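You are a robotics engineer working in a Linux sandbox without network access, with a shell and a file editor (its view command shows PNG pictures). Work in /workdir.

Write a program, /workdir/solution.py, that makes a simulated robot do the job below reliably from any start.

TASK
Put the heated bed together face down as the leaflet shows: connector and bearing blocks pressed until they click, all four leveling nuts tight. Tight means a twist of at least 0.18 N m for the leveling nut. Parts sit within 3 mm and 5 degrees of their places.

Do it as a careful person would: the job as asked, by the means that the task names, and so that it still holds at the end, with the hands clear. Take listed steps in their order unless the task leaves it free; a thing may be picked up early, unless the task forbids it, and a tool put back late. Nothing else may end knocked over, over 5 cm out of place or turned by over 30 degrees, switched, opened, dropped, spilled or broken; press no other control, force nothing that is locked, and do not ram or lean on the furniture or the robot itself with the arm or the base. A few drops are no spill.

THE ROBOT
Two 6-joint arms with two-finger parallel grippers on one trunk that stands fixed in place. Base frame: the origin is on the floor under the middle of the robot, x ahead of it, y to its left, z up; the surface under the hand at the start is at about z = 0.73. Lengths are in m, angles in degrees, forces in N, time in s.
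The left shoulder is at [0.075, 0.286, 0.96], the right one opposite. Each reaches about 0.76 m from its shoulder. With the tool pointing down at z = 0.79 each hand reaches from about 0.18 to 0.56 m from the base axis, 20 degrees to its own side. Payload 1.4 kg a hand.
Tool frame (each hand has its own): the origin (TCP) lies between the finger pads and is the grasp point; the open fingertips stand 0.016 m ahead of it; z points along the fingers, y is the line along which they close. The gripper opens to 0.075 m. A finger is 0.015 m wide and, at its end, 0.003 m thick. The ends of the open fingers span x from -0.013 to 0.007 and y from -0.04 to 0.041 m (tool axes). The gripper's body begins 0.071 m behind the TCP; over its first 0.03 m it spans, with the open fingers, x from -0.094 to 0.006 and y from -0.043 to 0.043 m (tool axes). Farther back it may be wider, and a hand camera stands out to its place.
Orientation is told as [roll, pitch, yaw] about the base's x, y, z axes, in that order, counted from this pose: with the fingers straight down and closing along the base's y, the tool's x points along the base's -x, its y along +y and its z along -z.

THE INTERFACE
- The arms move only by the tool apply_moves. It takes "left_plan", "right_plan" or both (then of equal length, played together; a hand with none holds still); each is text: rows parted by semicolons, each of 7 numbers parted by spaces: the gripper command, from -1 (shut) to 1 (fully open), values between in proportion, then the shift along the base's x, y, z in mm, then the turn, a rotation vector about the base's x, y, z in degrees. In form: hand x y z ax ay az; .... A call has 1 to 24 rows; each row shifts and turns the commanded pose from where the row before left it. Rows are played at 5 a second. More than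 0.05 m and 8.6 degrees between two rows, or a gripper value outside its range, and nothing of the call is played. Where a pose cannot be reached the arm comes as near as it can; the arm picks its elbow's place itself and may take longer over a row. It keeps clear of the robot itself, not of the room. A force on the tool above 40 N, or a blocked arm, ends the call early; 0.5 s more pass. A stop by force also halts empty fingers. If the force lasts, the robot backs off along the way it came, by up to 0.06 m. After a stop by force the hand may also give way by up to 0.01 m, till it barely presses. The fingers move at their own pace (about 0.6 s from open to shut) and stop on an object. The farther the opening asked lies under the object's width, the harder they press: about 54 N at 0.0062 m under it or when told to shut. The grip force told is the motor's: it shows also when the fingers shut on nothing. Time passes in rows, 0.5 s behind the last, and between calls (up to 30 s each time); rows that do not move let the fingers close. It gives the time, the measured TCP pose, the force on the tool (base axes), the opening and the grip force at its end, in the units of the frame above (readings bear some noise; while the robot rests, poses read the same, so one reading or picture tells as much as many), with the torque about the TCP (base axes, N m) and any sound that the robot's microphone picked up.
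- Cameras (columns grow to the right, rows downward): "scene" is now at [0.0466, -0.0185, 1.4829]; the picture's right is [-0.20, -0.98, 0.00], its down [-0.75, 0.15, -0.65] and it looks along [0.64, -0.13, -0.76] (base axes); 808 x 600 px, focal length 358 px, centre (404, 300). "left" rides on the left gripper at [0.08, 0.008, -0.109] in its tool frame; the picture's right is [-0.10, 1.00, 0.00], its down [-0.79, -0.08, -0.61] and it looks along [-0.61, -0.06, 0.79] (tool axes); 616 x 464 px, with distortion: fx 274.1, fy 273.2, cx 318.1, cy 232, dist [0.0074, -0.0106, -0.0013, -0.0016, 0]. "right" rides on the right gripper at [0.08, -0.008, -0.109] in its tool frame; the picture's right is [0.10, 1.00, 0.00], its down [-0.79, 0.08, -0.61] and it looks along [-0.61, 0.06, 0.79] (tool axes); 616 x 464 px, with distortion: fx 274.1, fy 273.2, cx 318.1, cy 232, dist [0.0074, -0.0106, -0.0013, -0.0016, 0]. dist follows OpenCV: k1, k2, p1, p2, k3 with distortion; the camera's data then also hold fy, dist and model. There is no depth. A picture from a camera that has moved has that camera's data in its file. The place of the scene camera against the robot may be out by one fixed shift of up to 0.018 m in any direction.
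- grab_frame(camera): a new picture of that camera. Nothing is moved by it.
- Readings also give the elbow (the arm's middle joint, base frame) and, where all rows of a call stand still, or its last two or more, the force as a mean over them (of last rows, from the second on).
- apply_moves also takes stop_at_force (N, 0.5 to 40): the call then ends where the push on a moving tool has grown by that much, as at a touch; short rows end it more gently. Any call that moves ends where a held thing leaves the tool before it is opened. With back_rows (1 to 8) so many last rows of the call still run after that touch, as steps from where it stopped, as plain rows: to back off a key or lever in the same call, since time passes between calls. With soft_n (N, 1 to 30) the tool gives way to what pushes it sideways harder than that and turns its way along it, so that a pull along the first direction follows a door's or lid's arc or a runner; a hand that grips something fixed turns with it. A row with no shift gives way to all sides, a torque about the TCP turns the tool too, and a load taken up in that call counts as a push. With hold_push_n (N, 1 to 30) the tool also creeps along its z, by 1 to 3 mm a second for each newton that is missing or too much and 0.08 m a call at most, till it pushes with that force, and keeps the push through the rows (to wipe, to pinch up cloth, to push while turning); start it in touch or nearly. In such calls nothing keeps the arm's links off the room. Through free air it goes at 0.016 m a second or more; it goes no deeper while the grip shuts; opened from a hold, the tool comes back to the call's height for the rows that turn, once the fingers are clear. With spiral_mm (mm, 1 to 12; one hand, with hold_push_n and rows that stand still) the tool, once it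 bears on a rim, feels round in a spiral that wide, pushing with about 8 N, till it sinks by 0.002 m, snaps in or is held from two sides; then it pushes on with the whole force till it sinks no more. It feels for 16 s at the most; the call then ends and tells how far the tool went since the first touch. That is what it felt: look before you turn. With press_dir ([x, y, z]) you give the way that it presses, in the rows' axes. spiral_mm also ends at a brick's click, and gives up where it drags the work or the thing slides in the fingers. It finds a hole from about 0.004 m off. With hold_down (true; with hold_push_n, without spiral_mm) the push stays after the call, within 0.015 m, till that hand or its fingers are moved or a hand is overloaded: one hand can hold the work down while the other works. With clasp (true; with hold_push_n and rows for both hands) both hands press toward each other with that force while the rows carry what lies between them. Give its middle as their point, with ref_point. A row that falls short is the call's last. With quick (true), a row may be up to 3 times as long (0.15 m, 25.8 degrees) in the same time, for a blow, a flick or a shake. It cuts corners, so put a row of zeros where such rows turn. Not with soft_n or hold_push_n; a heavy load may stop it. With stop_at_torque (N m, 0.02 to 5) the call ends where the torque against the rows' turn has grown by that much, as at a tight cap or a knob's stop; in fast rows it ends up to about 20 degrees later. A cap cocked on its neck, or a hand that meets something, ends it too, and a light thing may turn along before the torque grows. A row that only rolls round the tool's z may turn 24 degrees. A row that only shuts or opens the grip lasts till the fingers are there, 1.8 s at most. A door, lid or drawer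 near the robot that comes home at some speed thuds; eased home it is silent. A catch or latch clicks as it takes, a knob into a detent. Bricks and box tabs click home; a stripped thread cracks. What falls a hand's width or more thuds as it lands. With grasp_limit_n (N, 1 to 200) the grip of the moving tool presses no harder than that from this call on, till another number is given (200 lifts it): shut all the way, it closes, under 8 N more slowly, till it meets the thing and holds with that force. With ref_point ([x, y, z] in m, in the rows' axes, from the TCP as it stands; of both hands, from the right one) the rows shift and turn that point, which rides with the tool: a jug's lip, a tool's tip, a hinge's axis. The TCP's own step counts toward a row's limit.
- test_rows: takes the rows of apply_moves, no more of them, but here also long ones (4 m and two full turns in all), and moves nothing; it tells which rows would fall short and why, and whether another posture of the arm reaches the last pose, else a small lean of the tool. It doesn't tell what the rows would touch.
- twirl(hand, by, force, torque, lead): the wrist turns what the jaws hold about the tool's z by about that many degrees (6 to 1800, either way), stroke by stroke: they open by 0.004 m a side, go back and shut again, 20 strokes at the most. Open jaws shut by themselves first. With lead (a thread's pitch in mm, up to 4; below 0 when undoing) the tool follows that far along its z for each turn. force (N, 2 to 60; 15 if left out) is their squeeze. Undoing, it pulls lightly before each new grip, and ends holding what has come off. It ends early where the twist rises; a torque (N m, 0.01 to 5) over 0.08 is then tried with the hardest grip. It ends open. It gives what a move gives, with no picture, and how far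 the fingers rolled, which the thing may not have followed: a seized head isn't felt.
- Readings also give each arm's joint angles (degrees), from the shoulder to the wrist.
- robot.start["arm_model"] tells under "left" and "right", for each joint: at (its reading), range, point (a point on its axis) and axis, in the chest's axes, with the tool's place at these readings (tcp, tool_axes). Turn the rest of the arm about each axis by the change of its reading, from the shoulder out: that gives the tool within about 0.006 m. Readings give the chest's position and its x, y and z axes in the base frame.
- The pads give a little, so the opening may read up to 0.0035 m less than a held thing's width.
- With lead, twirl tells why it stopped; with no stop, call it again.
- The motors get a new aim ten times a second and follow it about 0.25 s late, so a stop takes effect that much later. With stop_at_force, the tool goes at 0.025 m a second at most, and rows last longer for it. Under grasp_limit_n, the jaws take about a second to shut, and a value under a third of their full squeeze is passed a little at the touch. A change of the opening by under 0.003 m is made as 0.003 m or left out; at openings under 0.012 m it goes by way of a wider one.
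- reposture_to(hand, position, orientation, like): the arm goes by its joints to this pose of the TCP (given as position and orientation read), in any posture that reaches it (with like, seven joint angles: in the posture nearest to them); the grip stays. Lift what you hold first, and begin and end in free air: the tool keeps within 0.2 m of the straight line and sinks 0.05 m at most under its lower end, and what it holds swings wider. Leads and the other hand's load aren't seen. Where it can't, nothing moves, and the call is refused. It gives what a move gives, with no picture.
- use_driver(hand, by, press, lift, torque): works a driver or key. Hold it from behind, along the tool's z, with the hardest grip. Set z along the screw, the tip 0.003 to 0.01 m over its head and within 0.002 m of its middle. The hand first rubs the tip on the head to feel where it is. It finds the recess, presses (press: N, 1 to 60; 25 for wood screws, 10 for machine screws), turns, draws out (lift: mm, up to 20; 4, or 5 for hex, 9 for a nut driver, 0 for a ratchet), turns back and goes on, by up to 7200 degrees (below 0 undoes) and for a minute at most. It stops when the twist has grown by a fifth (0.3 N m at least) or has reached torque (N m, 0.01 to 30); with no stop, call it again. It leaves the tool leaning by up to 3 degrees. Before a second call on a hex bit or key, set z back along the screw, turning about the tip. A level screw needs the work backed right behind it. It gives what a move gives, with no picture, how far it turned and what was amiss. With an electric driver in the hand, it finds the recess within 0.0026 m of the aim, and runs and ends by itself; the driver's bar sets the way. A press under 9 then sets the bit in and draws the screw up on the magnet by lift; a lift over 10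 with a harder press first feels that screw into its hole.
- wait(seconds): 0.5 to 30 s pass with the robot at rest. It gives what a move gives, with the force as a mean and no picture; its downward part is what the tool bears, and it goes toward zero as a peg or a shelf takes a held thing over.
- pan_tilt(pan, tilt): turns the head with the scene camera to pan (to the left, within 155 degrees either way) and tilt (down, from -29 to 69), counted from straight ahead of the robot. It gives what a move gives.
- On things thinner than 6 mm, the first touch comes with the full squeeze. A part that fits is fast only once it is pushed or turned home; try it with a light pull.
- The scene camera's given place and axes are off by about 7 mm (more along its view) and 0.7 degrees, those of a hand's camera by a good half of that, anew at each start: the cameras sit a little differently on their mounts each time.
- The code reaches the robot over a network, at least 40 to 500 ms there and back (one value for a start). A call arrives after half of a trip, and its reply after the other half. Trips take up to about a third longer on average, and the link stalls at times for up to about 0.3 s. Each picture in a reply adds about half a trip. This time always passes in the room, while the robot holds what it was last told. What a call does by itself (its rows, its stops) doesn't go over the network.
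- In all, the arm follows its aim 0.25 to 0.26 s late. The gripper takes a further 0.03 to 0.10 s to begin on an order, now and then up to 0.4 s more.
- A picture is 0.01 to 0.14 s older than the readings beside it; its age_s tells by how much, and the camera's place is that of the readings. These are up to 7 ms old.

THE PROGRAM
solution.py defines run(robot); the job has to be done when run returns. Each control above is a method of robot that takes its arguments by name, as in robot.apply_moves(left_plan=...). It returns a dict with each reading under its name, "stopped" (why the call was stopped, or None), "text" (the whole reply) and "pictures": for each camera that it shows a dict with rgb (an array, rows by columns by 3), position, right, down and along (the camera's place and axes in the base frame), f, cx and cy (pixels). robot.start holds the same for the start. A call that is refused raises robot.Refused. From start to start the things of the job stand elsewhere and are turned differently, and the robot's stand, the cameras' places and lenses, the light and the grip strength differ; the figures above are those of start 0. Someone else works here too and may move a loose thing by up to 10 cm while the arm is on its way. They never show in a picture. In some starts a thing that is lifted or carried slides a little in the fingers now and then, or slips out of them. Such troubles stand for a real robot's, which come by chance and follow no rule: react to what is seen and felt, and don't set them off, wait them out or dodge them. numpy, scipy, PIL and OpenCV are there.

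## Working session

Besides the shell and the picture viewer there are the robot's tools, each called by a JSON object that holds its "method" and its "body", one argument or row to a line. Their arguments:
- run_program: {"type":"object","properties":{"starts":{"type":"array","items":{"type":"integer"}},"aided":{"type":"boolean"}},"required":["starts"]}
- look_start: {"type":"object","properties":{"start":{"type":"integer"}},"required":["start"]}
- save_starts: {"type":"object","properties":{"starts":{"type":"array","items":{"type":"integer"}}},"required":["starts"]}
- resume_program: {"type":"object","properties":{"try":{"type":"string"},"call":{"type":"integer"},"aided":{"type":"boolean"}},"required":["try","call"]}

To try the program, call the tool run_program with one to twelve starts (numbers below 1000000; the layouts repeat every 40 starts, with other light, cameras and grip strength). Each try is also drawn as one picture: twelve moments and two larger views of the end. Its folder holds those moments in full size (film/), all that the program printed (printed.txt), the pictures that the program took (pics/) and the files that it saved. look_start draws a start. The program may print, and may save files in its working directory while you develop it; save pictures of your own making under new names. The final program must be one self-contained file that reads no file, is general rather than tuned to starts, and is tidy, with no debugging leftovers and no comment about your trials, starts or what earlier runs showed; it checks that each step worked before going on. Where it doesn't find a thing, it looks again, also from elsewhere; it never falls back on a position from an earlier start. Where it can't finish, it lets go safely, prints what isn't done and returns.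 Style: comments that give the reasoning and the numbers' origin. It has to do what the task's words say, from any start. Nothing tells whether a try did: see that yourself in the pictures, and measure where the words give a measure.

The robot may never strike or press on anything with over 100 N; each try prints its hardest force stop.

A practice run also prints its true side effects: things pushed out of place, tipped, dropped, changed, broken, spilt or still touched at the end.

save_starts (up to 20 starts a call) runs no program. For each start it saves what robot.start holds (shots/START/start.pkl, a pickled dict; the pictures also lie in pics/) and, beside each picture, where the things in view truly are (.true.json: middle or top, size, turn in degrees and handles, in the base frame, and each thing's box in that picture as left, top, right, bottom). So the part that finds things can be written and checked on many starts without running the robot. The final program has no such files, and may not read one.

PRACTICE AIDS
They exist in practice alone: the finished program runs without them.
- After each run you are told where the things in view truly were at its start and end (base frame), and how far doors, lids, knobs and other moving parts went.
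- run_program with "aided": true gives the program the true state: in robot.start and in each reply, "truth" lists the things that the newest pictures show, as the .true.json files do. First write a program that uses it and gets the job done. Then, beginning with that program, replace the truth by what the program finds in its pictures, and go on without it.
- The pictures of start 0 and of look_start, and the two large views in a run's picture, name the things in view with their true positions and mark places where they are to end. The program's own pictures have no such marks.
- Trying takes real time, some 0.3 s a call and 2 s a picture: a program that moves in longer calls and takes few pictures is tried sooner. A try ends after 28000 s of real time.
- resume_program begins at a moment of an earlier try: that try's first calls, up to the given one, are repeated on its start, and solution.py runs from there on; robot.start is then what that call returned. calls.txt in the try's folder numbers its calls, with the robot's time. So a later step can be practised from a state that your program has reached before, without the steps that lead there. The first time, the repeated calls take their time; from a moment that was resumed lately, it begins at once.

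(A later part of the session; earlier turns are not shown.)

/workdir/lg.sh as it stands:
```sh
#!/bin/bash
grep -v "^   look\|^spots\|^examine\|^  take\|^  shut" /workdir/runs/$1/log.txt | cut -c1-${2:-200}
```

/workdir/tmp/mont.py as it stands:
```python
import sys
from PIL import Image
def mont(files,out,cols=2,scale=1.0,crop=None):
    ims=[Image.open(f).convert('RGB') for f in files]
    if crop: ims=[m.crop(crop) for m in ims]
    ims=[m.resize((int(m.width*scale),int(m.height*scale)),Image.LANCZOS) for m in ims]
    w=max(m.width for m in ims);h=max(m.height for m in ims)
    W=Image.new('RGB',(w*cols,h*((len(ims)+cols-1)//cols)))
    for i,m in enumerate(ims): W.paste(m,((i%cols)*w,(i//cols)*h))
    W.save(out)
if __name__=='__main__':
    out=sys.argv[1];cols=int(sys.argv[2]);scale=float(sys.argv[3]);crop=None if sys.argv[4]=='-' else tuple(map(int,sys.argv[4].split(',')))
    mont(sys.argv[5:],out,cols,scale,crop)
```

```bash
cd /workdir && ./lg.sh 037_start66 170 | sed -n '150,330p' | grep -v "stroke True" | head -110; ls runs/037_start66/s | wc -l
```

```text
  nut 1550.9 0.76 108 [ 0.   0.  -2.4 -0.2 -1.1 -0. ] gap [-0.6  1.2  0.5] #805 TRUE-mine [-1.  1. -3.] tilt 0 yaw 0
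  nut 1570.8 0.79 99 [-0.1 -0.2 -2.6 -0.3 -1.1  0. ] gap [-1.1  1.  -0.6] #813 TRUE-mine [-0.  1. -3.] tilt 0 yaw 0
TEXT #815 1579.2 apply_moves ['stopped in row 24 (right hand): the torque grew by the amount asked; the commanded pose is now the measured one']
  stroke False 17.57 [-0.3, 0.2, -0.7] [0.06, -0.08, -0.06]
  nut 1593.2 0.76 104 [ 0.  -0.2 -2.9 -0.1 -1.  -0. ] gap [ -1.    3.5 -12.5] #822 TRUE-mine [-1.  0. -3.] tilt 0 yaw 0
  nut 1599.7 0.75 89 [-0.2 -0.2 -2.9 -0.6 -1.  -0. ] gap [ 2.6 -0.6  0.6] #827 TRUE-mine [-1.  0. -3.] tilt 0 yaw 0
  twist 8.0 -4.73 [2.0, 0.2, 14.5] [0.05, 0.01, 0.44] 0.06
  twist 10.0 -6.88 [0.4, -0.3, 11.2] [0.05, -0.02, 0.48] 0.06
SAVED c10_834 call 834 cpu 81.94
===== 1611.0 leveling nut final cost 1.21 right from [ 518.4 -129.4  748.2] 0.0 to [405.5  64.1 773.8] 0.0 tilts 18.0 18.0 [-3.6  0.  18.6] 38.0 [48. 52. 73. 35. -3.  1.]
  try 1639.8 looks 2 miss [-0.8 -0.   0.   0.   0.6 -0.3] height 4.52
  at [-1.6 -0.3  8.2  0.1  1.5 -0.8] read [-2.   0.1  7.1] [-0.7, -1.8, 3.5]
   depth fix [ 0.7  0.7 -1. ]
  spanner left 2.57 tilt 12.0 az 85.0 -85.0
  nut 1669.2 0.78 89 [-0.1  0.1  5.1 -0.7  0.9 -0. ] gap [  0.8   0.1 -12.8] #865 TRUE-mine [1. 1. 5.] tilt 0 yaw 0
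  nut 1679.1 0.72 44 [ 0.2 -0.3  4.9 -1.   0.8  0. ] gap [0.4 0.7 3.1] #873 TRUE-mine [1. 1. 5.] tilt 0 yaw 0
  nut 1700.1 0.75 48 [-0.1 -0.2  4.8 -1.2  1.  -0. ] gap [-0.5  0.8 -1.6] #882 TRUE-mine [1. 1. 5.] tilt 0 yaw 0
  nut 1722.4 0.78 50 [-0.2 -0.2  4.6 -0.9  0.9  0. ] gap [ 0.5  1.8 -1.2] #892 TRUE-mine [-1.  -0.9  4. ] tilt 0 yaw 0
  nut 1744.1 0.75 55 [ 0.2 -0.7  3.6 -1.1  0.7  0. ] gap [-0.6  1.6 -1.2] #900 TRUE-mine [-1.  -0.9  4. ] tilt 0 yaw 0
  nut 1766.8 0.76 61 [-0.3 -0.1  3.9 -0.8  1.  -0. ] gap [-0.9  1.2 -1.3] #910 TRUE-mine [-1.  -0.9  4. ] tilt 0 yaw 0
  nut 1787.0 0.73 51 [-0.  -0.2  3.1 -0.9  0.8  0. ] gap [ 0.3  1.1 -0.7] #918 TRUE-mine [ 0.  -0.9  3. ] tilt 0 yaw 0
  nut 1807.9 0.72 55 [-0.1 -0.1  3.2 -1.1  0.7  0. ] gap [-0.9  1.3 -1.3] #926 TRUE-mine [ 0.  -0.9  3. ] tilt 0 yaw 0
  nut 1828.1 0.73 61 [-0.3  0.2  2.7 -0.6  1.  -0. ] gap [-1.3  1.7 -0.8] #934 TRUE-mine [ 0.  -0.9  2. ] tilt 0 yaw 0
  nut 1847.8 0.72 None [ 0.4 -0.5  2.6 -0.7  1.1 -0. ] gap [-0.8  0.9 -0.6] #942 TRUE-mine [ 0.  -0.9  2. ] tilt 0 yaw 0
TROUBLE the leveling nut or the plate is not where it should be @ do do screw_down stroke grip_at look 1847.8 assemble do
  in place? carriage 0.88 [-0.1 -0.5  0.3  2.3 -2.3 -0.1] 123 #949 TRUE-mine [ 0.  -1.   0.2] tilt 3 yaw 0
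  in place? leveling nut 0.66 [-0.4  0.4  0.5  1.   2.1 -0. ] 110 #951 TRUE-mine [ 0.  -0.9 -0.7] tilt 0 yaw 0
SAVED c10_964 call 964 cpu 94.34
  spanner left 2.56 tilt 17.0 az 85.0 -85.0
  nut 1901.4 0.75 56 [-0.  -0.4  2.2 -0.6  1.1 -0. ] gap [  1.1   1.7 -12.6] #969 TRUE-mine [ 0.  -0.9  2. ] tilt 0 yaw 0
  nut 1911.3 0.68 49 [ 0.7 -0.4  2.5 -1.1  1.1  0. ] gap [-1.  0.  2.] #977 TRUE-mine [ 0.  -0.9  2. ] tilt 0 yaw 0
  nut 1935.2 0.72 62 [ 0.6 -0.3  2.4 -1.1  1.3  0. ] gap [-2.8 -0.8 -1.5] #986 TRUE-mine [ 0.  -0.9  2. ] tilt 0 yaw 0
  nut 1955.4 0.75 48 [ 0.2 -0.5  1.4 -0.9  0.8  0. ] gap [-1.   0.5 -1.1] #995 TRUE-mine [ 0.  -0.9  1. ] tilt 0 yaw 0
TEXT #998 1964.2 apply_moves ['stopped in row 13 (left hand): the torque grew by the amount asked; the commanded pose is now the measured one']
  stroke False 96.42 [-0.3, -0.8, 0.5] [0.04, -0.03, -0.14]
  nut 1974.3 0.77 54 [ 0.2 -0.5  1.  -0.4  0.9 -0. ] gap [  0.   -2.3 -12.5] #1004 TRUE-mine [ 0.  -0.9  1. ] tilt 0 yaw 0
  nut 1979.5 0.74 None [ 0.1 -0.   2.5 -0.9  0.8  0. ] gap [ 1.  -0.4  0. ] #1008 TRUE-mine [ 0.  -0.9  1. ] tilt 0 yaw 0
SKIP 10
TROUBLE the leveling nut or the plate is not where it should be @ do do screw_down tighten look 1979.5 assemble do
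  in place? carriage 0.9 [-0.1 -0.4  0.1  2.2 -2.2  0. ] 131 #1015 TRUE-mine [ 0.  -1.   0.2] tilt 3 yaw 0
SAVED c11_1028 call 1028 cpu 100.87
===== 2019.8 leveling nut final cost 2.0 right from [ 454.  -185.5  748.2] 0.0 to [517.   59.8 773.8] 0.0 tilts 30.0 30.0 [-5.7  0.  19.5] 38.0 [39. 60. 61. 28.  1.  8.]
  try 2056.9 looks 3 miss [ 0.5 -0.1  0.  -0.1 -1.2  1.6] height 5.38
  at [ 3.6 -1.   8.4  0.6 -1.4  0.9] read [3.8 0.9 7.6] [-1.1, -1.6, 1.8]
   depth fix [-0.7 -0.7  0.5]
  try 2069.6 looks 1 miss [ 0.1  0.6  0.   0.3 -0.9  1.2] height 1.59
  at [-1.4 -3.   7.7  0.5 -0.3  0.5] read [-1.1 -0.2  6.8] [-1.6, -1.6, 1.7]
   depth fix [ 0.7  0.7 -0.6]
  spanner left 3.61 tilt 17.0 az 65.0 -65.0
  nut 2099.6 0.38 52 [-0.4  0.3  6.5  0.4 -0.5  0. ] gap [ -0.3  -0.9 -13.5] #1071 TRUE-mine [2.1 3.  8. ] tilt 14 yaw 0
  nut 2106.0 0.34 58 [-0.1  0.1  6.4 -0.1  0.3 -0. ] gap [ 2.  -2.5  6.7] #1076 TRUE-mine [2.1 3.  8. ] tilt 14 yaw 0
  nut 2122.9 0.06 49 [ 0.1 -0.   5.6 -0.1 -0.3 -0. ] gap [-4.9  0.3 -6.7] #1083 TRUE-mine [ 16.1 -25.   -9. ] tilt 77 yaw 0
TROUBLE the leveling nut or the plate is not where it should be @ do do screw_down stroke grip_at look 2122.9 assemble do
  in place? carriage 0.88 [-0.  -0.3 -0.4  2.2 -2.4  0. ] 129 #1090 TRUE-mine [-0.  -1.   0.2] tilt 3 yaw 0
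  in place? leveling nut 0.12 [-0.3 -0.   0.1  0.5  0.1  0. ] 85 #1092 TRUE-mine [ 12.1 -23.  -16. ] tilt 63 yaw 0
  in place? leveling nut 0.18 [ 0.5  0.1  0.6  0.1 -2.5  0. ] 84 #1094 TRUE-mine [ 12.1 -23.  -16. ] tilt 63 yaw 0
SAVED c11_1177 call 1177 cpu 140.8
===== 2351.6 leveling nut final cost 1.99 right from [ 563.8 -247.4  748.2] 0.0 to [517.5  59.3 773.8] 0.0 tilts 30.0 30.0 [-5.7  0.  19.5] 38.0 [39. 60. 61. 28.  1.  8.]
  try 2384.6 looks 2 miss [-0.1  0.3  0.   0.2  0.5 -0.3] height 4.56
  at [ 7.6 -1.8 10.1 -0.6 -0.5 -1.6] read [ 8.2 -0.3  9.6] [-2.7, -1.2, 2.2]
  try 2402.1 looks 2 miss [-0.2 -0.   0.   0.5  0.8 -0.4] height 5.28
  at [ 2.7 -0.8  4.9 -0.5  0.6 -1.4] read [ 1.2 -1.6  5.3] [2.0, 0.8, 0.8]
   depth fix [-1.5 -1.4  1.1]
  spanner left 3.55 tilt 17.0 az 65.0 -65.0
  nut 2431.9 0.73 53 [-0.5  0.4  5.7 -0.2  0.1 -0. ] gap [  1.4  -1.  -15.7] #1218 TRUE-mine [-0.8  1.   5. ] tilt 1 yaw 0
  nut 2444.7 0.68 56 [-0.6  0.5  6.   0.1  0.2 -0. ] gap [ 0.4 -0.8  0.9] #1228 TRUE-mine [-0.8  1.   5. ] tilt 1 yaw 0
TEXT #1232 2452.2 apply_moves ['stopped in row 6 (left hand): the torque grew by the amount asked; the commanded pose is now the measured one']
  stroke False 113.42 [-5.0, 2.9, -1.4] [-0.04, -0.08, -0.07]
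  nut 2459.9 0.7 55 [ 0.1  0.5  5.2  0.   0.2 -0. ] gap [-2.3 -2.8 -7.6] #1238 TRUE-mine [ 0.1 -0.   5. ] tilt 0 yaw 0
  nut 2474.0 0.63 58 [-0.1  0.5  5.3 -0.2  0.  -0. ] gap [ 1.5 -1.3  3.9] #1249 TRUE-mine [ 0.1 -0.   5. ] tilt 0 yaw 0
TEXT #1256 2485.3 apply_moves ['stopped in row 4 (left hand): the torque grew by the amount asked; the commanded pose is now the measured one']
  stroke False 118.6 [-0.6, 0.7, 0.4] [0.09, 0.05, -0.08]
  nut 2493.5 0.74 54 [ 0.1  0.2  5.   0.1 -0.  -0. ] gap [ -1.7  -0.  -16.7] #1262 TRUE-mine [ 0.1 -0.   5. ] tilt 0 yaw 0
  nut 2509.3 0.64 59 [ 0.2  0.5  5.2  0.1  0.1 -0. ] gap [ 0.  -0.4  3.4] #1275 TRUE-mine [ 1.1 -0.   5. ] tilt 0 yaw 0
TEXT #1281 2518.4 apply_moves ['stopped in row 3 (left hand): the torque grew by the amount asked; the commanded pose is now the measured one']
  stroke False 125.66 [-3.7, 3.2, 0.1] [0.01, 0.0, -0.22]
  nut 2526.4 0.68 56 [-0.4  1.   5.8  0.3 -0.1 -0. ] gap [ 2.1 -2.2 -8. ] #1287 TRUE-mine [ 0.1 -0.   5. ] tilt 0 yaw 0
  nut 2538.8 0.68 109 [ 0.1 -0.3  5.   0.2 -0.3 -0. ] gap [-0.6  2.1 -1. ] #1294 TRUE-mine [ 0.1 -0.   5. ] tilt 0 yaw 0
  nut 2555.3 0.65 111 [ 0.2 -0.3  5.5  0.6 -1.2  0. ] gap [-0.1  1.9 -1.5] #1301 TRUE-mine [ 0.1 -0.   5. ] tilt 2 yaw 0
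  nut 2566.4 0.1 54 [-0.1  0.2  5.8 -0.2 -0.4  0. ] gap [-2.3 -2.3 -2. ] #1307 TRUE-mine [ 24.1 -13.  -18. ] tilt 56 yaw 0
SKIP 11
TROUBLE the leveling nut or the plate is not where it should be @ do do screw_down stroke grip_at look 2566.4 assemble do
  in place? carriage 0.92 [-0.1 -0.3 -0.3  2.1 -2.4 -0.1] 129 #1314 TRUE-mine [ 0.  -1.   0.2] tilt 3 yaw 0
  in place? leveling nut 0.08 [-0.1  0.4 -0.7  1.8  0.5 -0. ] 100 #1316 TRUE-mine [ 24.1 -13.  -23.5] tilt 56 yaw 0
  in place? leveling nut 0.17 [ 0.4 -0.5  0.4 -0.7 -1.3  0. ] 83 #1318 TRUE-mine [ 24.1 -13.  -23.5] tilt 56 yaw 0
SAVED c12_1343 call 1343 cpu 163.37
===== 2646.1 leveling nut final cost 2.13 right from [580.2  14.7 748.2] 0.0 to [510.8 -50.1 773.8] 0.0 tilts 30.0 30.0 [-5.7  0.  19.5] 38.0 [31. 44. 90. 14. -3.  3.]
  try 2687.3 looks 3 miss [-0.4 -0.4  0.  -0.4  0.  -0.3] height 4.41
  at [ 0.7  0.2  5.1 -0.2  0.  -0.5] read [-0.4 -0.3  4.3] [-1.9, -0.9, 1.7]
   depth fix [-0.5 -0.3  0.3]
  spanner right 3.17 tilt 17.0 az 75.0 -75.0
  nut 2714.1 0.78 105 [ 0.3  0.1  4.9 -0.8 -0.8 -0. ] gap [ -1.   -2.2 -17.7] #1380 TRUE-mine [-0.  -1.1  5. ] tilt 0 yaw 0
  nut 2726.8 0.76 91 [ 0.4 -0.2  5.7 -0.7 -0.7 -0. ] gap [ 0.7 -0.5  1.1] #1391 TRUE-mine [-0.  -1.1  5. ] tilt 0 yaw 0
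  nut 2752.9 0.81 109 [ 0.3 -0.1  4.8 -0.9 -0.6 -0. ] gap [ 0.5 -1.7 -3.8] #1402 TRUE-mine [-1.  -1.1  5. ] tilt 0 yaw 0
  nut 2779.9 0.79 106 [ 0.3 -0.1  4.5 -0.6 -0.6 -0. ] gap [ 0.1 -1.4 -3. ] #1415 TRUE-mine [-1.  -0.1  4. ] tilt 0 yaw 0
  nut 2803.8 0.79 102 [ 0.3 -0.1  4.2 -0.8 -0.4 -0. ] gap [-0.2 -1.4 -3.6] #1426 TRUE-mine [-0.  -0.1  4. ] tilt 0 yaw 0
  nut 2828.9 0.79 101 [ 0.4  0.   3.7 -0.8 -0.8 -0. ] gap [ 0.6 -2.2 -3.3] #1437 TRUE-mine [-0.  -1.1  4. ] tilt 0 yaw 0
  nut 2850.8 0.78 104 [ 0.3  0.   3.4 -0.6 -0.7 -0. ] gap [-0.4 -2.2 -3.1] #1447 TRUE-mine [-0.  -0.1  3. ] tilt 0 yaw 0
  nut 2875.8 0.79 99 [ 0.3 -0.1  3.2 -0.8 -0.4 -0. ] gap [-0.2 -1.6 -3. ] #1457 TRUE-mine [-0.   0.8  3. ] tilt 0 yaw 0
  nut 2897.7 0.79 100 [ 0.3 -0.2  3.  -1.  -0.7 -0. ] gap [-0.7 -2.1 -4. ] #1467 TRUE-mine [-0.   0.8  3. ] tilt 0 yaw 0
  nut 2922.2 0.81 103 [ 0.3 -0.2  2.6 -1.  -0.7 -0. ] gap [ 0.2 -2.  -3.5] #1478 TRUE-mine [-0.  -0.2  2. ] tilt 0 yaw 0
  nut 2946.0 0.78 101 [ 0.3 -0.   2.1 -0.6 -0.5 -0. ] gap [-0.1 -1.7 -3.4] #1488 TRUE-mine [-0.  -0.2  2. ] tilt 0 yaw 0
  nut 2967.0 0.79 93 [ 0.3 -0.1  1.8 -0.7 -0.5 -0. ] gap [-0.5 -2.  -3.6] #1497 TRUE-mine [-0.  -0.2  2. ] tilt 0 yaw 0
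  nut 2988.7 0.8 99 [ 0.3 -0.1  1.4 -0.9 -0.6 -0. ] gap [ 0.6 -1.8 -3.4] #1506 TRUE-mine [-0.  -0.2  1. ] tilt 0 yaw 0
TEXT #1509 2998.1 apply_moves ['stopped in row 13 (right hand): the torque grew by the amount asked; the commanded pose is now the measured one']
  stroke False 71.83 [0.9, -0.1, -0.4] [0.11, 0.09, -0.16]
  nut 3008.5 0.79 98 [ 0.2  0.   1.2 -0.7 -0.3  0. ] gap [ -0.2  -1.9 -16.8] #1515 TRUE-mine [-0.  -0.2  1. ] tilt 0 yaw 0
  nut 3015.9 0.79 88 [ 0.3 -0.4  2.2 -0.7 -0.7 -0. ] gap [-0.1  1.2 -0.2] #1521 TRUE-mine [-0.  -0.2  1. ] tilt 0 yaw 0
  twist 8.0 -6.11 [3.4, 0.9, 13.9] [0.07, -0.01, 0.17] 0.05
  twist 14.0 -12.01 [2.0, 0.7, 13.9] [0.07, -0.08, 0.14] 0.05
257
```

View /workdir/runs/037_start66/film.png

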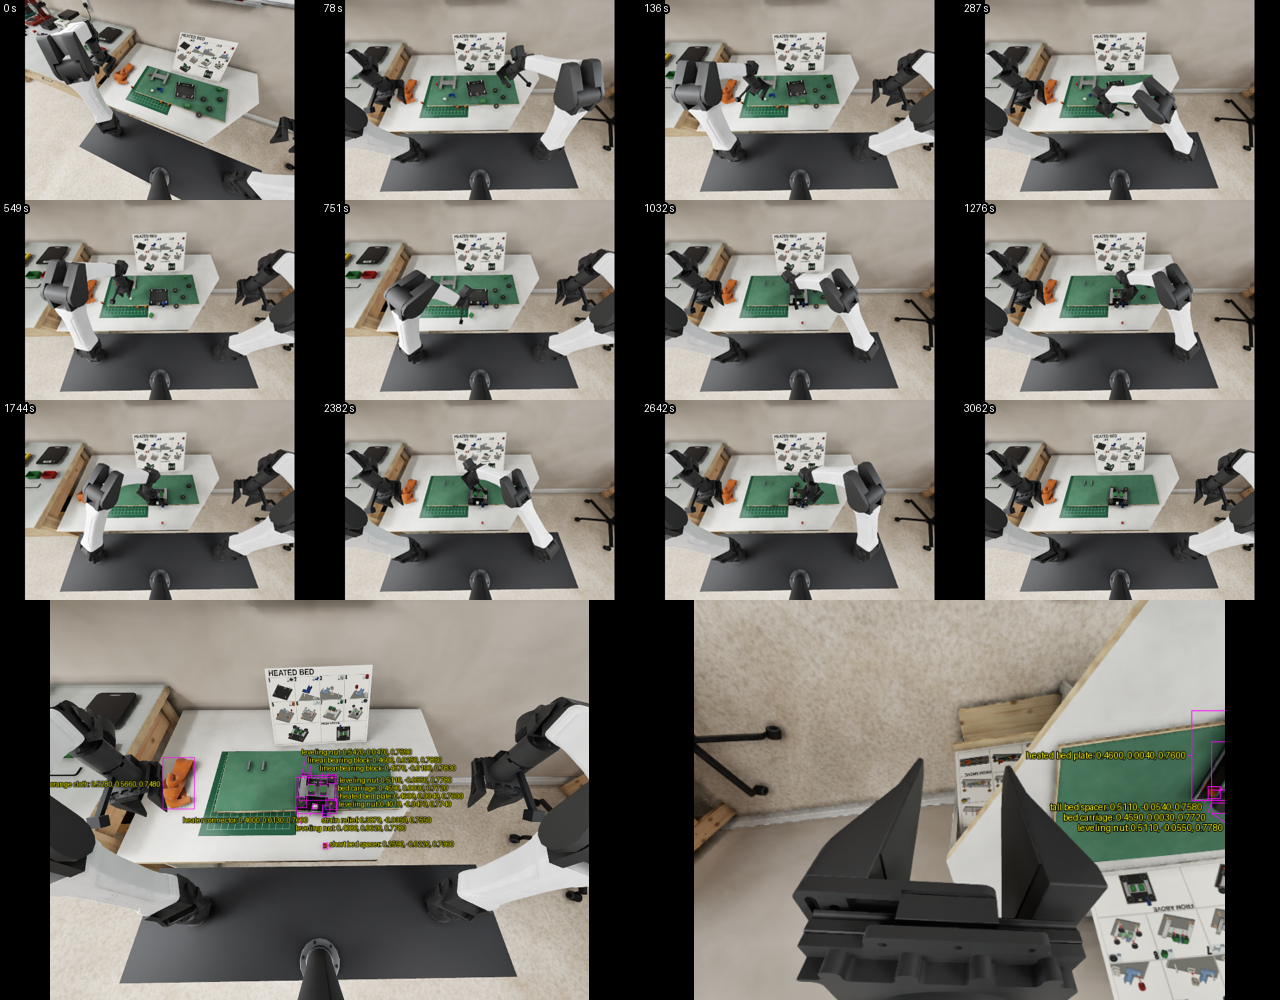

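```bash
cd /workdir && ls runs/037_start66/s | awk -F_ '$1+0>=370 && $1+0<=530' | tr '\n' ' '; cat tmp/sh.py; ls runs/037_start66/film; awk '$1+0>=380 && $1+0<=400' runs/037_start66/calls.txt | cut -c1-150; grep -n "" runs/037_start66/log.txt | sed -n '/short spacer final/,/SAVED c05/p' | cut -c1-200
```

```text
0370_69.jpg 0374_70.jpg 0376_71.jpg 0379_72.jpg 0381_73.jpg 0384_74.jpg 0388_75.jpg 0392_76.jpg 0401_77.jpg 0404_78.jpg 0408_79.jpg 0411_80.jpg 0413_81.jpg 0415_82.jpg 0419_83.jpg 0423_84.jpg 0428_85.jpg 0431_86.jpg 0435_87.jpg 0440_88.jpg 0443_89.jpg 0445_90.jpg 0447_91.jpg 0451_92.jpg 0455_93.jpg 0458_94.jpg 0461_95.jpg 0466_96.jpg 0475_97.jpg 0478_98.jpg 0480_99.jpg 0484_00.jpg 0488_01.jpg 0495_02.jpg 0499_03.jpg 0503_04.jpg 0510_05.jpg 0514_06.jpg 0519_07.jpg 0521_08.jpg 0525_09.jpg """sh.py run lo hi [step] [cols]: montage of the shots with call numbers in lo..hi"""
import sys,glob,os,subprocess
r,lo,hi=sys.argv[1],int(sys.argv[2]),int(sys.argv[3]); st=int(sys.argv[4]) if len(sys.argv)>4 else 1
fs=[f for f in sorted(glob.glob(f'/workdir/runs/{r}/s/*.jpg')) if lo<=int(os.path.basename(f)[:4])<=hi][::st][:30]
subprocess.run(['python3','/workdir/tmp/mont.py','/workdir/tmp/m.jpg',sys.argv[5] if len(sys.argv)>5 else '6','1','-']+fs)
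00_0s.png
01_78s.png
02_136s.png
03_287s.png
04_549s.png
05_751s.png
06_1032s.png
07_1276s.png
08_1744s.png
09_2382s.png
10_2642s.png
11_3062s.png
380 718.3 s apply_moves
381 718.5 s grab_frame
382 720.9 s apply_moves
383 724.4 s apply_moves
384 724.7 s grab_frame
385 726.8 s apply_moves
386 728.5 s apply_moves
387 730.4 s apply_moves
388 730.7 s grab_frame
389 732.9 s apply_moves
390 737.2 s apply_moves
391 738.2 s reposture_to
392 738.5 s grab_frame
393 740.0 s apply_moves
394 741.4 s apply_moves
395 742.7 s apply_moves
396 744.1 s apply_moves
397 745.5 s apply_moves
398 746.8 s apply_moves
399 748.1 s apply_moves
400 749.5 s apply_moves
127:===== 666.0 short spacer final cost 1.63 left from [587.1 354.6 748.5] 0.0 to [404.4 -49.4 753.8] 0.0 tilts 18.0 18.0 [-3.6  0.  18.4] 16.0 [-45.  53.  76.  34.  -1.   1.]
128:  take short spacer 0.86 [ 1.9 -1.1  0.   0.   0.   0. ] 0 open 30.0 room 7.0 gap [  1.   -2.1 -19.1   0.1  -0.   -0.3] #350 TRUE-mine [ 1.5 -0.3 -0.5] tilt 0 yaw -0
129:  take short spacer 0.79 [ 0.9 -0.2 -0.   0.   0.   0. ] 0 open 30.0 room 7.0 gap [ 1.5 -0.1 -0.2  0.9 -0.4  0.1] #359 TRUE-mine [ 0.5 -0.1 -0.5] tilt 0 yaw -0
130:  shut 13.4 16.0 31.3
131:   look 0.67 0  moved [ 0.1  0.1 -0.   0.   0.  -0. ] 0 #363 TRUE-mine [0.4 0.1 0.5] tilt 1 yaw 0
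132:   look 0.79 131  moved [0. 0. 0. 0. 0. 0.] 1 #367 TRUE-mine [-0.5  1.2  0.7] tilt 0 yaw 0
133:   look 0.72 108  moved [0. 0. 0. 0. 0. 0.] 0 #370 TRUE-mine [-1.1  0.5  1.1] tilt 0 yaw -0
134:  try 701.8 looks 2 miss [-0.4  0.4  0.  -0.4  0.7  0.4] height 4.14
135:   look 0.72 97 S moved [0. 0. 0. 0. 0. 0.] 0 #374 TRUE-mine [-1.3  1.7  0.8] tilt 1 yaw 0
136:  at [ 0.6 -0.3 22.9 -0.3  0.7 -0.3] read [-0.1  0.6 21.9] [-2.0, 2.5, 3.4]
137:   depth fix [-0.6  0.7  0.7]
138:   look 0.7 108  moved [0. 0. 0. 0. 0. 0.] 1 #376 TRUE-mine [-0.   1.1  0.3] tilt 1 yaw 0
139:   look 0.7 102  moved [0. 0. 0. 0. 0. 0.] 0 #379 TRUE-mine [-0.2  1.7  0.6] tilt 1 yaw 0
140:   look 0.71 102  moved [0. 0. 0. 0. 0. 0.] 0 #381 TRUE-mine [-0.6  1.5  0.6] tilt 1 yaw -0
141:  try 718.3 looks 3 miss [ 0.4  0.1  0.  -0.2  1.2 -0.6] height 4.62
142:   look 0.73 89 S moved [0. 0. 0. 0. 0. 0.] 0 #384 TRUE-mine [0.1 0.3 0.3] tilt 2 yaw -0
143:  at [ 0.  -0.3 13.4 -0.4  1.6 -0.8] read [-0.2 -0.  13.7] [-0.4, 0.8, 1.3]
144:   depth fix [-0.  0.  0.]
145:  in place? short spacer 0.82 [-0.3  0.1  0.3 -2.  -0.7  0. ] 86 #388 TRUE-mine [-0.  -0.  -0.3] tilt 0 yaw 0
146:SAVED c03_388 call 388 cpu 48.13
147:===== 730.4 tall spacer final cost 2.73 left from [380.4 104.6 739. ] 0.0 to [404.6  58.7 748.8] 0.0 tilts 30.0 30.0 [-6.7  0.  23.7] 16.0 [-35.  32. 118.   1.   2.   6.]
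148:  take tall spacer 0.83 [ 1.  -1.6  0.   0.   0.   0. ] 48 open 30.0 room 6.5 gap [  2.9   0.  -14.8  -0.2  -0.3   0.4] #392 TRUE-mine [ 0.4 -0.1 -0. ] tilt 0 yaw -0
149:  take tall spacer 0.65 [-0.5 -0.9 -0.  -0.   0.   0. ] 0 open 30.0 room 6.5 gap [ 0.1 -0.9  0.2 -0.7  0.2 -0.1] #401 TRUE-mine [ 0.8  0.7 -0. ] tilt 0 yaw -0
150:  shut 13.7 16.0 28.6
151:   look 0.58 26  moved [ 1.   0.2  0.  -0.  -0.  -0. ] 0 #404 TRUE-mine [-0.1  0.4 -0.1] tilt 1 yaw 0
152:   look 0.82 125  moved [0. 0. 0. 0. 0. 0.] 1 #408 TRUE-mine [-0.   0.2  0.3] tilt 2 yaw 0
153:   look 0.73 126  moved [0. 0. 0. 0. 0. 0.] 0 #411 TRUE-mine [-0.7 -0.1  0.6] tilt 2 yaw 0
154:  try 762.8 looks 2 miss [ 0.2  0.3  0.   0.4 -0.2 -0. ] height 4.12
155:   look 0.85 118 S moved [0. 0. 0. 0. 0. 0.] 0 #413 TRUE-mine [-0.6  0.  -0. ] tilt 1 yaw 0
156:  at [ 0.4  0.4 21.2  0.5  0.3 -0. ] read [ 0.9  0.4 21.9] [-0.7, -0.1, 2.3]
157:   depth fix [-0.3  0.2  0.2]
158:   look 0.76 108 S moved [0. 0. 0. 0. 0. 0.] 1 #415 TRUE-mine [-0.5  0.   0.1] tilt 1 yaw 0
159:  at [ 0.3  0.3 10.1  0.4  0.5 -0. ] read [ 0.8  0.7 10.9] [0.5, 0.6, 1.6]
160:  in place? tall spacer 0.92 [-0.3  0.2  0.4 -1.  -2.   0. ] 125 #419 TRUE-mine [0.  0.  0.2] tilt 0 yaw 0
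161:SAVED c04_419 call 419 cpu 49.88
162:===== 773.7 tall spacer final cost 2.59 left from [377.1 162.2 739. ] 0.0 to [514.6  58.3 748.8] 0.0 tilts 18.0 18.0 [-3.6  0.  22.9] 16.0 [-28.  59.  65.  40.   3.  14.]
163:  take tall spacer 0.8 [ 1.  -0.6  0.   0.   0.   0. ] 83 open 24.0 room 3.0 gap [  3.4  -1.8 -16.7  -0.1  -0.1   0. ] #423 TRUE-mine [ 0.3 -0.  -0. ] tilt 0 yaw -0
164:  take tall spacer 0.61 [ 0.9  0.6  0.  -0.   0.   0. ] 36 open 24.0 room 3.0 gap [ 1.4  0.1  1.   0.3 -0.  -0.3] #428 TRUE-mine [-0.3 -0.4 -0. ] tilt 0 yaw -0
165:  shut 13.7 16.0 28.2
166:   look 0.49 42  moved [ 0.   0.1 -0.  -0.   0.  -0. ] 0 #431 TRUE-mine [-0.1 -1.1 -0.2] tilt 0 yaw 0
167:   look 0.66 105  moved [0. 0. 0. 0. 0. 0.] 1 #435 TRUE-mine [-1.  -0.2  1.1] tilt 1 yaw 0
168:   look 0.65 107  moved [0. 0. 0. 0. 0. 0.] 0 #440 TRUE-mine [-0.1 -0.6  0.6] tilt 1 yaw 0
169:   look 0.63 106  moved [0. 0. 0. 0. 0. 0.] 0 #443 TRUE-mine [-0.7 -0.6  0.4] tilt 1 yaw -0
170:  try 806.8 looks 3 miss [ 0.2  0.3  0.  -0.9  0.7  2.1] height 4.32
171:   look 0.61 98 S moved [0. 0. 0. 0. 0. 0.] 0 #445 TRUE-mine [-0.8 -0.2  0.5] tilt 1 yaw -0
172:  at [ 0.6  0.3 22.7 -0.9  0.8  2.1] read [ 0.2  0.3 22.2] [0.1, 0.2, 1.2]
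173:   depth fix [-0.4  0.1  0.3]
174:   look 0.55 93 S moved [0. 0. 0. 0. 0. 0.] 1 #447 TRUE-mine [-0.6 -0.8  0.5] tilt 1 yaw -0
175:  at [ 1.5  0.1 12.7 -0.9  0.7  2.1] read [ 1.3  0.2 12.4] [0.0, 0.1, -0.3]
176:  in place? tall spacer 0.9 [-0.1  0.1  1.2 -0.8 -1.9  0. ] 98 #451 TRUE-mine [ 1.  -1.   0.2] tilt 0 yaw 0
177:SAVED c05_451 call 451 cpu 51.62
```

```bash
cd /workdir && ls runs/037_start66/pics | sed -n '1,400p' | awk -F_ '{print}' | grep png | awk -F_ '$1+0>=0' | tr '\n' ' ' | cut -c1-600; ls runs/037_start66/pics | wc -l; cat tmp/mont.py; cat tmp/rl.py
```

```text
000_left.png 000_right.png 000_scene.png 005_scene.png 007_left.png 010_left.png 013_left.png 015_left.png 018_left.png 021_left.png 023_left.png 026_left.png 028_left.png 032_right.png 035_right.png 037_right.png 040_right.png 043_right.png 045_right.png 048_right.png 050_right.png 053_right.png 057_left.png 060_left.png 062_left.png 066_right.png 069_right.png 071_right.png 075_left.png 078_left.png 080_left.png 083_left.png 085_left.png 088_left.png 090_left.png 093_left.png 095_left.png 097_left.png 1008_left.png 100_left.png 1011_left.png 1013_left.png 1015_left.png 1017_left.png 1019_lef
714
import sys
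from PIL import Image
def mont(files,out,cols=2,scale=1.0,crop=None):
    ims=[Image.open(f).convert('RGB') for f in files]
    if crop: ims=[m.crop(crop) for m in ims]
    ims=[m.resize((int(m.width*scale),int(m.height*scale)),Image.LANCZOS) for m in ims]
    w=max(m.width for m in ims);h=max(m.height for m in ims)
    W=Image.new('RGB',(w*cols,h*((len(ims)+cols-1)//cols)))
    for i,m in enumerate(ims): W.paste(m,((i%cols)*w,(i//cols)*h))
    W.save(out)
if __name__=='__main__':
    out=sys.argv[1];cols=int(sys.argv[2]);scale=float(sys.argv[3]);crop=None if sys.argv[4]=='-' else tuple(map(int,sys.argv[4].split(',')))
    mont(sys.argv[5:],out,cols,scale,crop)
"""loading of runs: views with poses"""
import sys,glob,json,pickle,os
sys.path.insert(0,'/workdir/dev')
src=''.join(open(f).read() for f in sorted(glob.glob('/workdir/src/*.py')))
exec(''.join(l for l in src.splitlines(True) if not l.rstrip().endswith('#D'))); exec(open('/workdir/dev/tools.py').read())
def P(*a,file='log'):
    if file=='log': print(*[round(float(x),2) if isinstance(x,(float,np.floating)) else x for x in a])
def pic_files(run):
    calls=[int(l.split()[0]) for l in open(f'/workdir/runs/{run}/calls.txt') if 'grab_frame' in l]
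    fs=sorted(glob.glob(f'/workdir/runs/{run}/pics/*.png'),key=lambda f:int(os.path.basename(f).split('_')[0])); fs=[f for f in fs if not os.path.basename(f).startswith('000')]
    return dict(zip(calls[-len(fs):],fs))
def read_view(f):
    p=json.load(open(f[:-4]+'.json')); p['rgb']=cv2.imread(f)[...,::-1].copy(); return View(p)
def looks(run,lo=0,hi=99999):
    arms=restore(None,sorted(glob.glob(f'/workdir/runs/{run}/c[01]*.pkl'))[-1]).arms
    fs=pic_files(run); f=open(f'/workdir/runs/{run}/looks.pkl','rb')
    while True:
        try: n,name,kind,T,vp,tool,op,side=pickle.load(f)
        except EOFError: return
        if lo<=n<=hi and n in fs:
            v=read_view(fs[n]); v.pose,v.opening,v.call,v.name,v.kind,v.T,v.side=vp,op,n,name,named()[kind],T,side
            v.hand=inverse(arms[side].mount@moved(np.eye(4),arms[side].errors[MOUNT]))
            for s in (1,-1): v.cover(apply(v.tool,finger(op,s)*MM),3)
            yield v
```

```bash
cd /workdir && python3 - <<'E'
import glob,os,sys
sys.path.insert(0,'tmp')
from mont import mont
run='037_start66'
calls=[int(l.split()[0]) for l in open(f'/workdir/runs/{run}/calls.txt') if 'grab_frame' in l]
fs=sorted(glob.glob(f'/workdir/runs/{run}/pics/*.png'),key=lambda f:int(os.path.basename(f).split('_')[0])); fs=[f for f in fs if not os.path.basename(f).startswith('000')]
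d=dict(zip(calls[-len(fs):],fs))
sel=[388,392,401,408,419,423,435,451,475,484,510,525]
print([d[c] for c in sel])
mont([d[c] for c in sel],'tmp/m.jpg',4,0.62)
E
```

```text
['/workdir/runs/037_start66/pics/436_left.png', '/workdir/runs/037_start66/pics/440_left.png', '/workdir/runs/037_start66/pics/449_left.png', '/workdir/runs/037_start66/pics/457_left.png', '/workdir/runs/037_start66/pics/468_left.png', '/workdir/runs/037_start66/pics/472_left.png', '/workdir/runs/037_start66/pics/485_left.png', '/workdir/runs/037_start66/pics/501_left.png', '/workdir/runs/037_start66/pics/526_left.png', '/workdir/runs/037_start66/pics/535_left.png', '/workdir/runs/037_start66/pics/562_left.png', '/workdir/runs/037_start66/pics/577_left.png']
```

View /workdir/tmp/m.jpg

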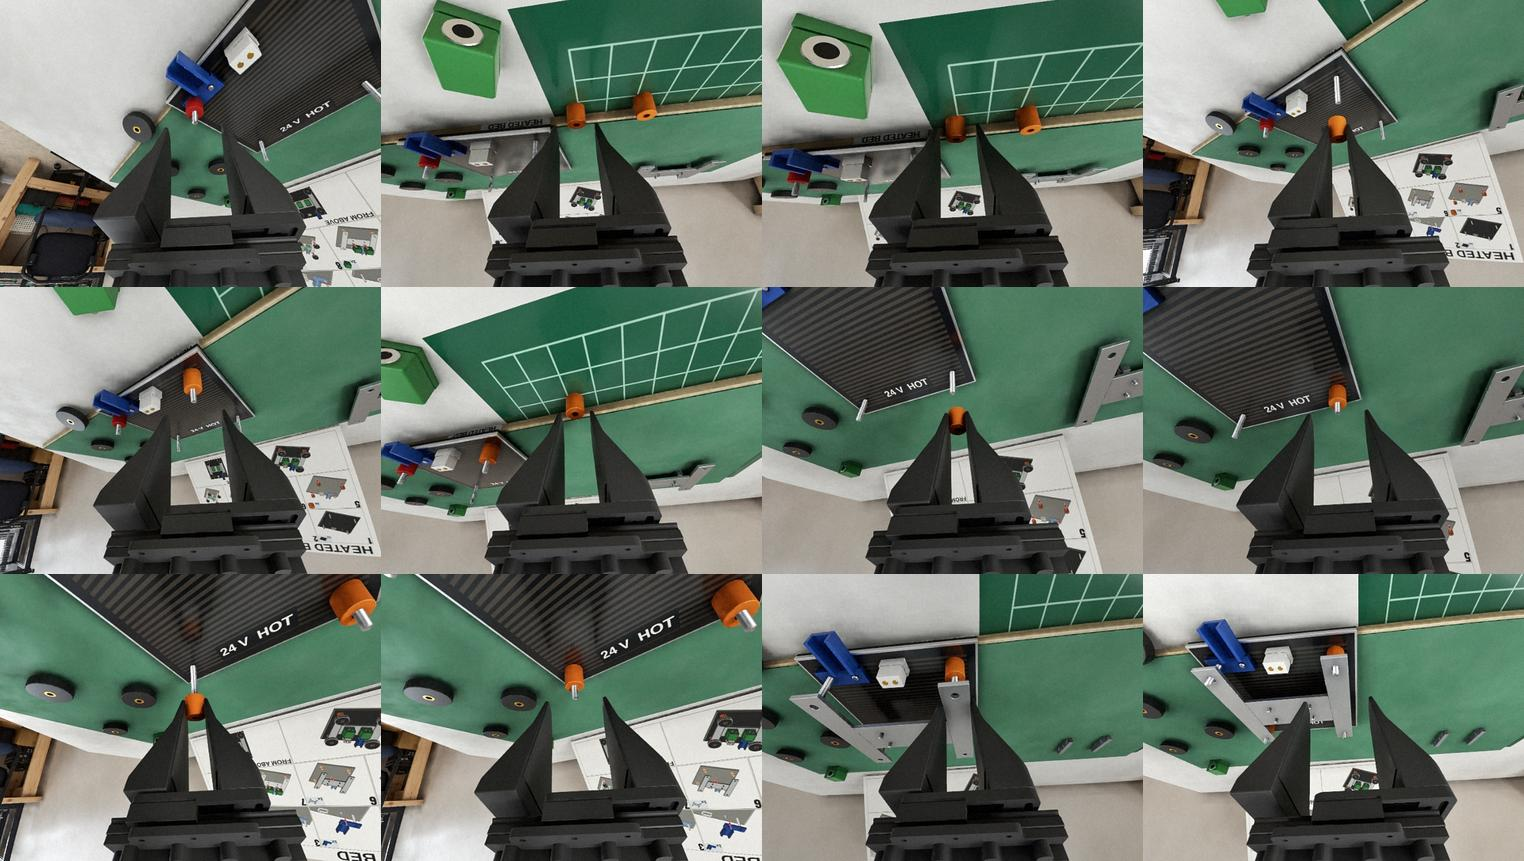

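```bash
cd /workdir && cat > tmp/pp.py <<'E'
"""pp.py RUN cols scale call...: montage of the full pictures of these calls (lo-hi ranges allowed)"""
import glob,os,sys
sys.path.insert(0,'/workdir/tmp')
from mont import mont
run=sys.argv[1]
calls=[int(l.split()[0]) for l in open(f'/workdir/runs/{run}/calls.txt') if 'grab_frame' in l]
fs=sorted(glob.glob(f'/workdir/runs/{run}/pics/*.png'),key=lambda f:int(os.path.basename(f).split('_')[0])); fs=[f for f in fs if not os.path.basename(f).startswith('000')]
d=dict(zip(calls[-len(fs):],fs)); sel=[]
for a in sys.argv[4:]:
    lo,hi=(a.split('-')+[a])[:2]; sel+=[c for c in d if int(lo)<=c<=int(hi)]
print(sel)
mont([d[c] for c in sel],'/workdir/tmp/m.jpg',int(sys.argv[2]),float(sys.argv[3]))
E
python3 tmp/pp.py 037_start66 5 0.5 428-447 455-466 478-503; awk '$1+0>=451 && $1+0<=512' runs/037_start66/calls.txt | tr '\n' ';' | sed 's/apply_moves/am/g;s/grab_frame/G/g'
```

```text
[428, 431, 435, 440, 443, 445, 447, 455, 458, 461, 466, 478, 480, 484, 488, 495, 499, 503]
451 817.6 s G;452 819.9 s am;453 824.8 s am;454 825.8 s reposture_to;455 826.0 s G;456 827.8 s am;457 829.1 s am;458 829.4 s G;459 831.1 s am;460 832.6 s am;461 832.9 s G;462 834.8 s am;463 840.4 s am;464 841.3 s am;465 842.3 s reposture_to;466 842.5 s G;467 844.6 s am;468 846.0 s am;469 846.9 s reposture_to;470 848.3 s am;471 849.6 s am;472 851.0 s am;473 852.0 s reposture_to;474 853.3 s am;475 853.5 s G;476 855.7 s am;477 859.3 s am;478 859.5 s G;479 861.5 s am;480 861.7 s G;481 863.9 s am;482 865.6 s am;483 867.5 s am;484 867.8 s G;485 869.9 s am;486 875.0 s am;487 876.0 s reposture_to;488 876.2 s G;489 877.8 s am;490 879.1 s am;491 880.5 s am;492 881.4 s reposture_to;493 882.8 s am;494 884.1 s am;495 884.4 s G;496 885.9 s am;497 887.5 s am;498 889.0 s am;499 889.3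 s G;500 891.3 s am;501 895.6 s am;502 896.6 s reposture_to;503 896.8 s G;504 898.6 s am;505 899.9 s am;506 901.3 s am;507 902.6 s am;508 904.0 s am;509 905.4 s am;510 905.6 s G;511 907.2 s am;512 908.5 s am;
```

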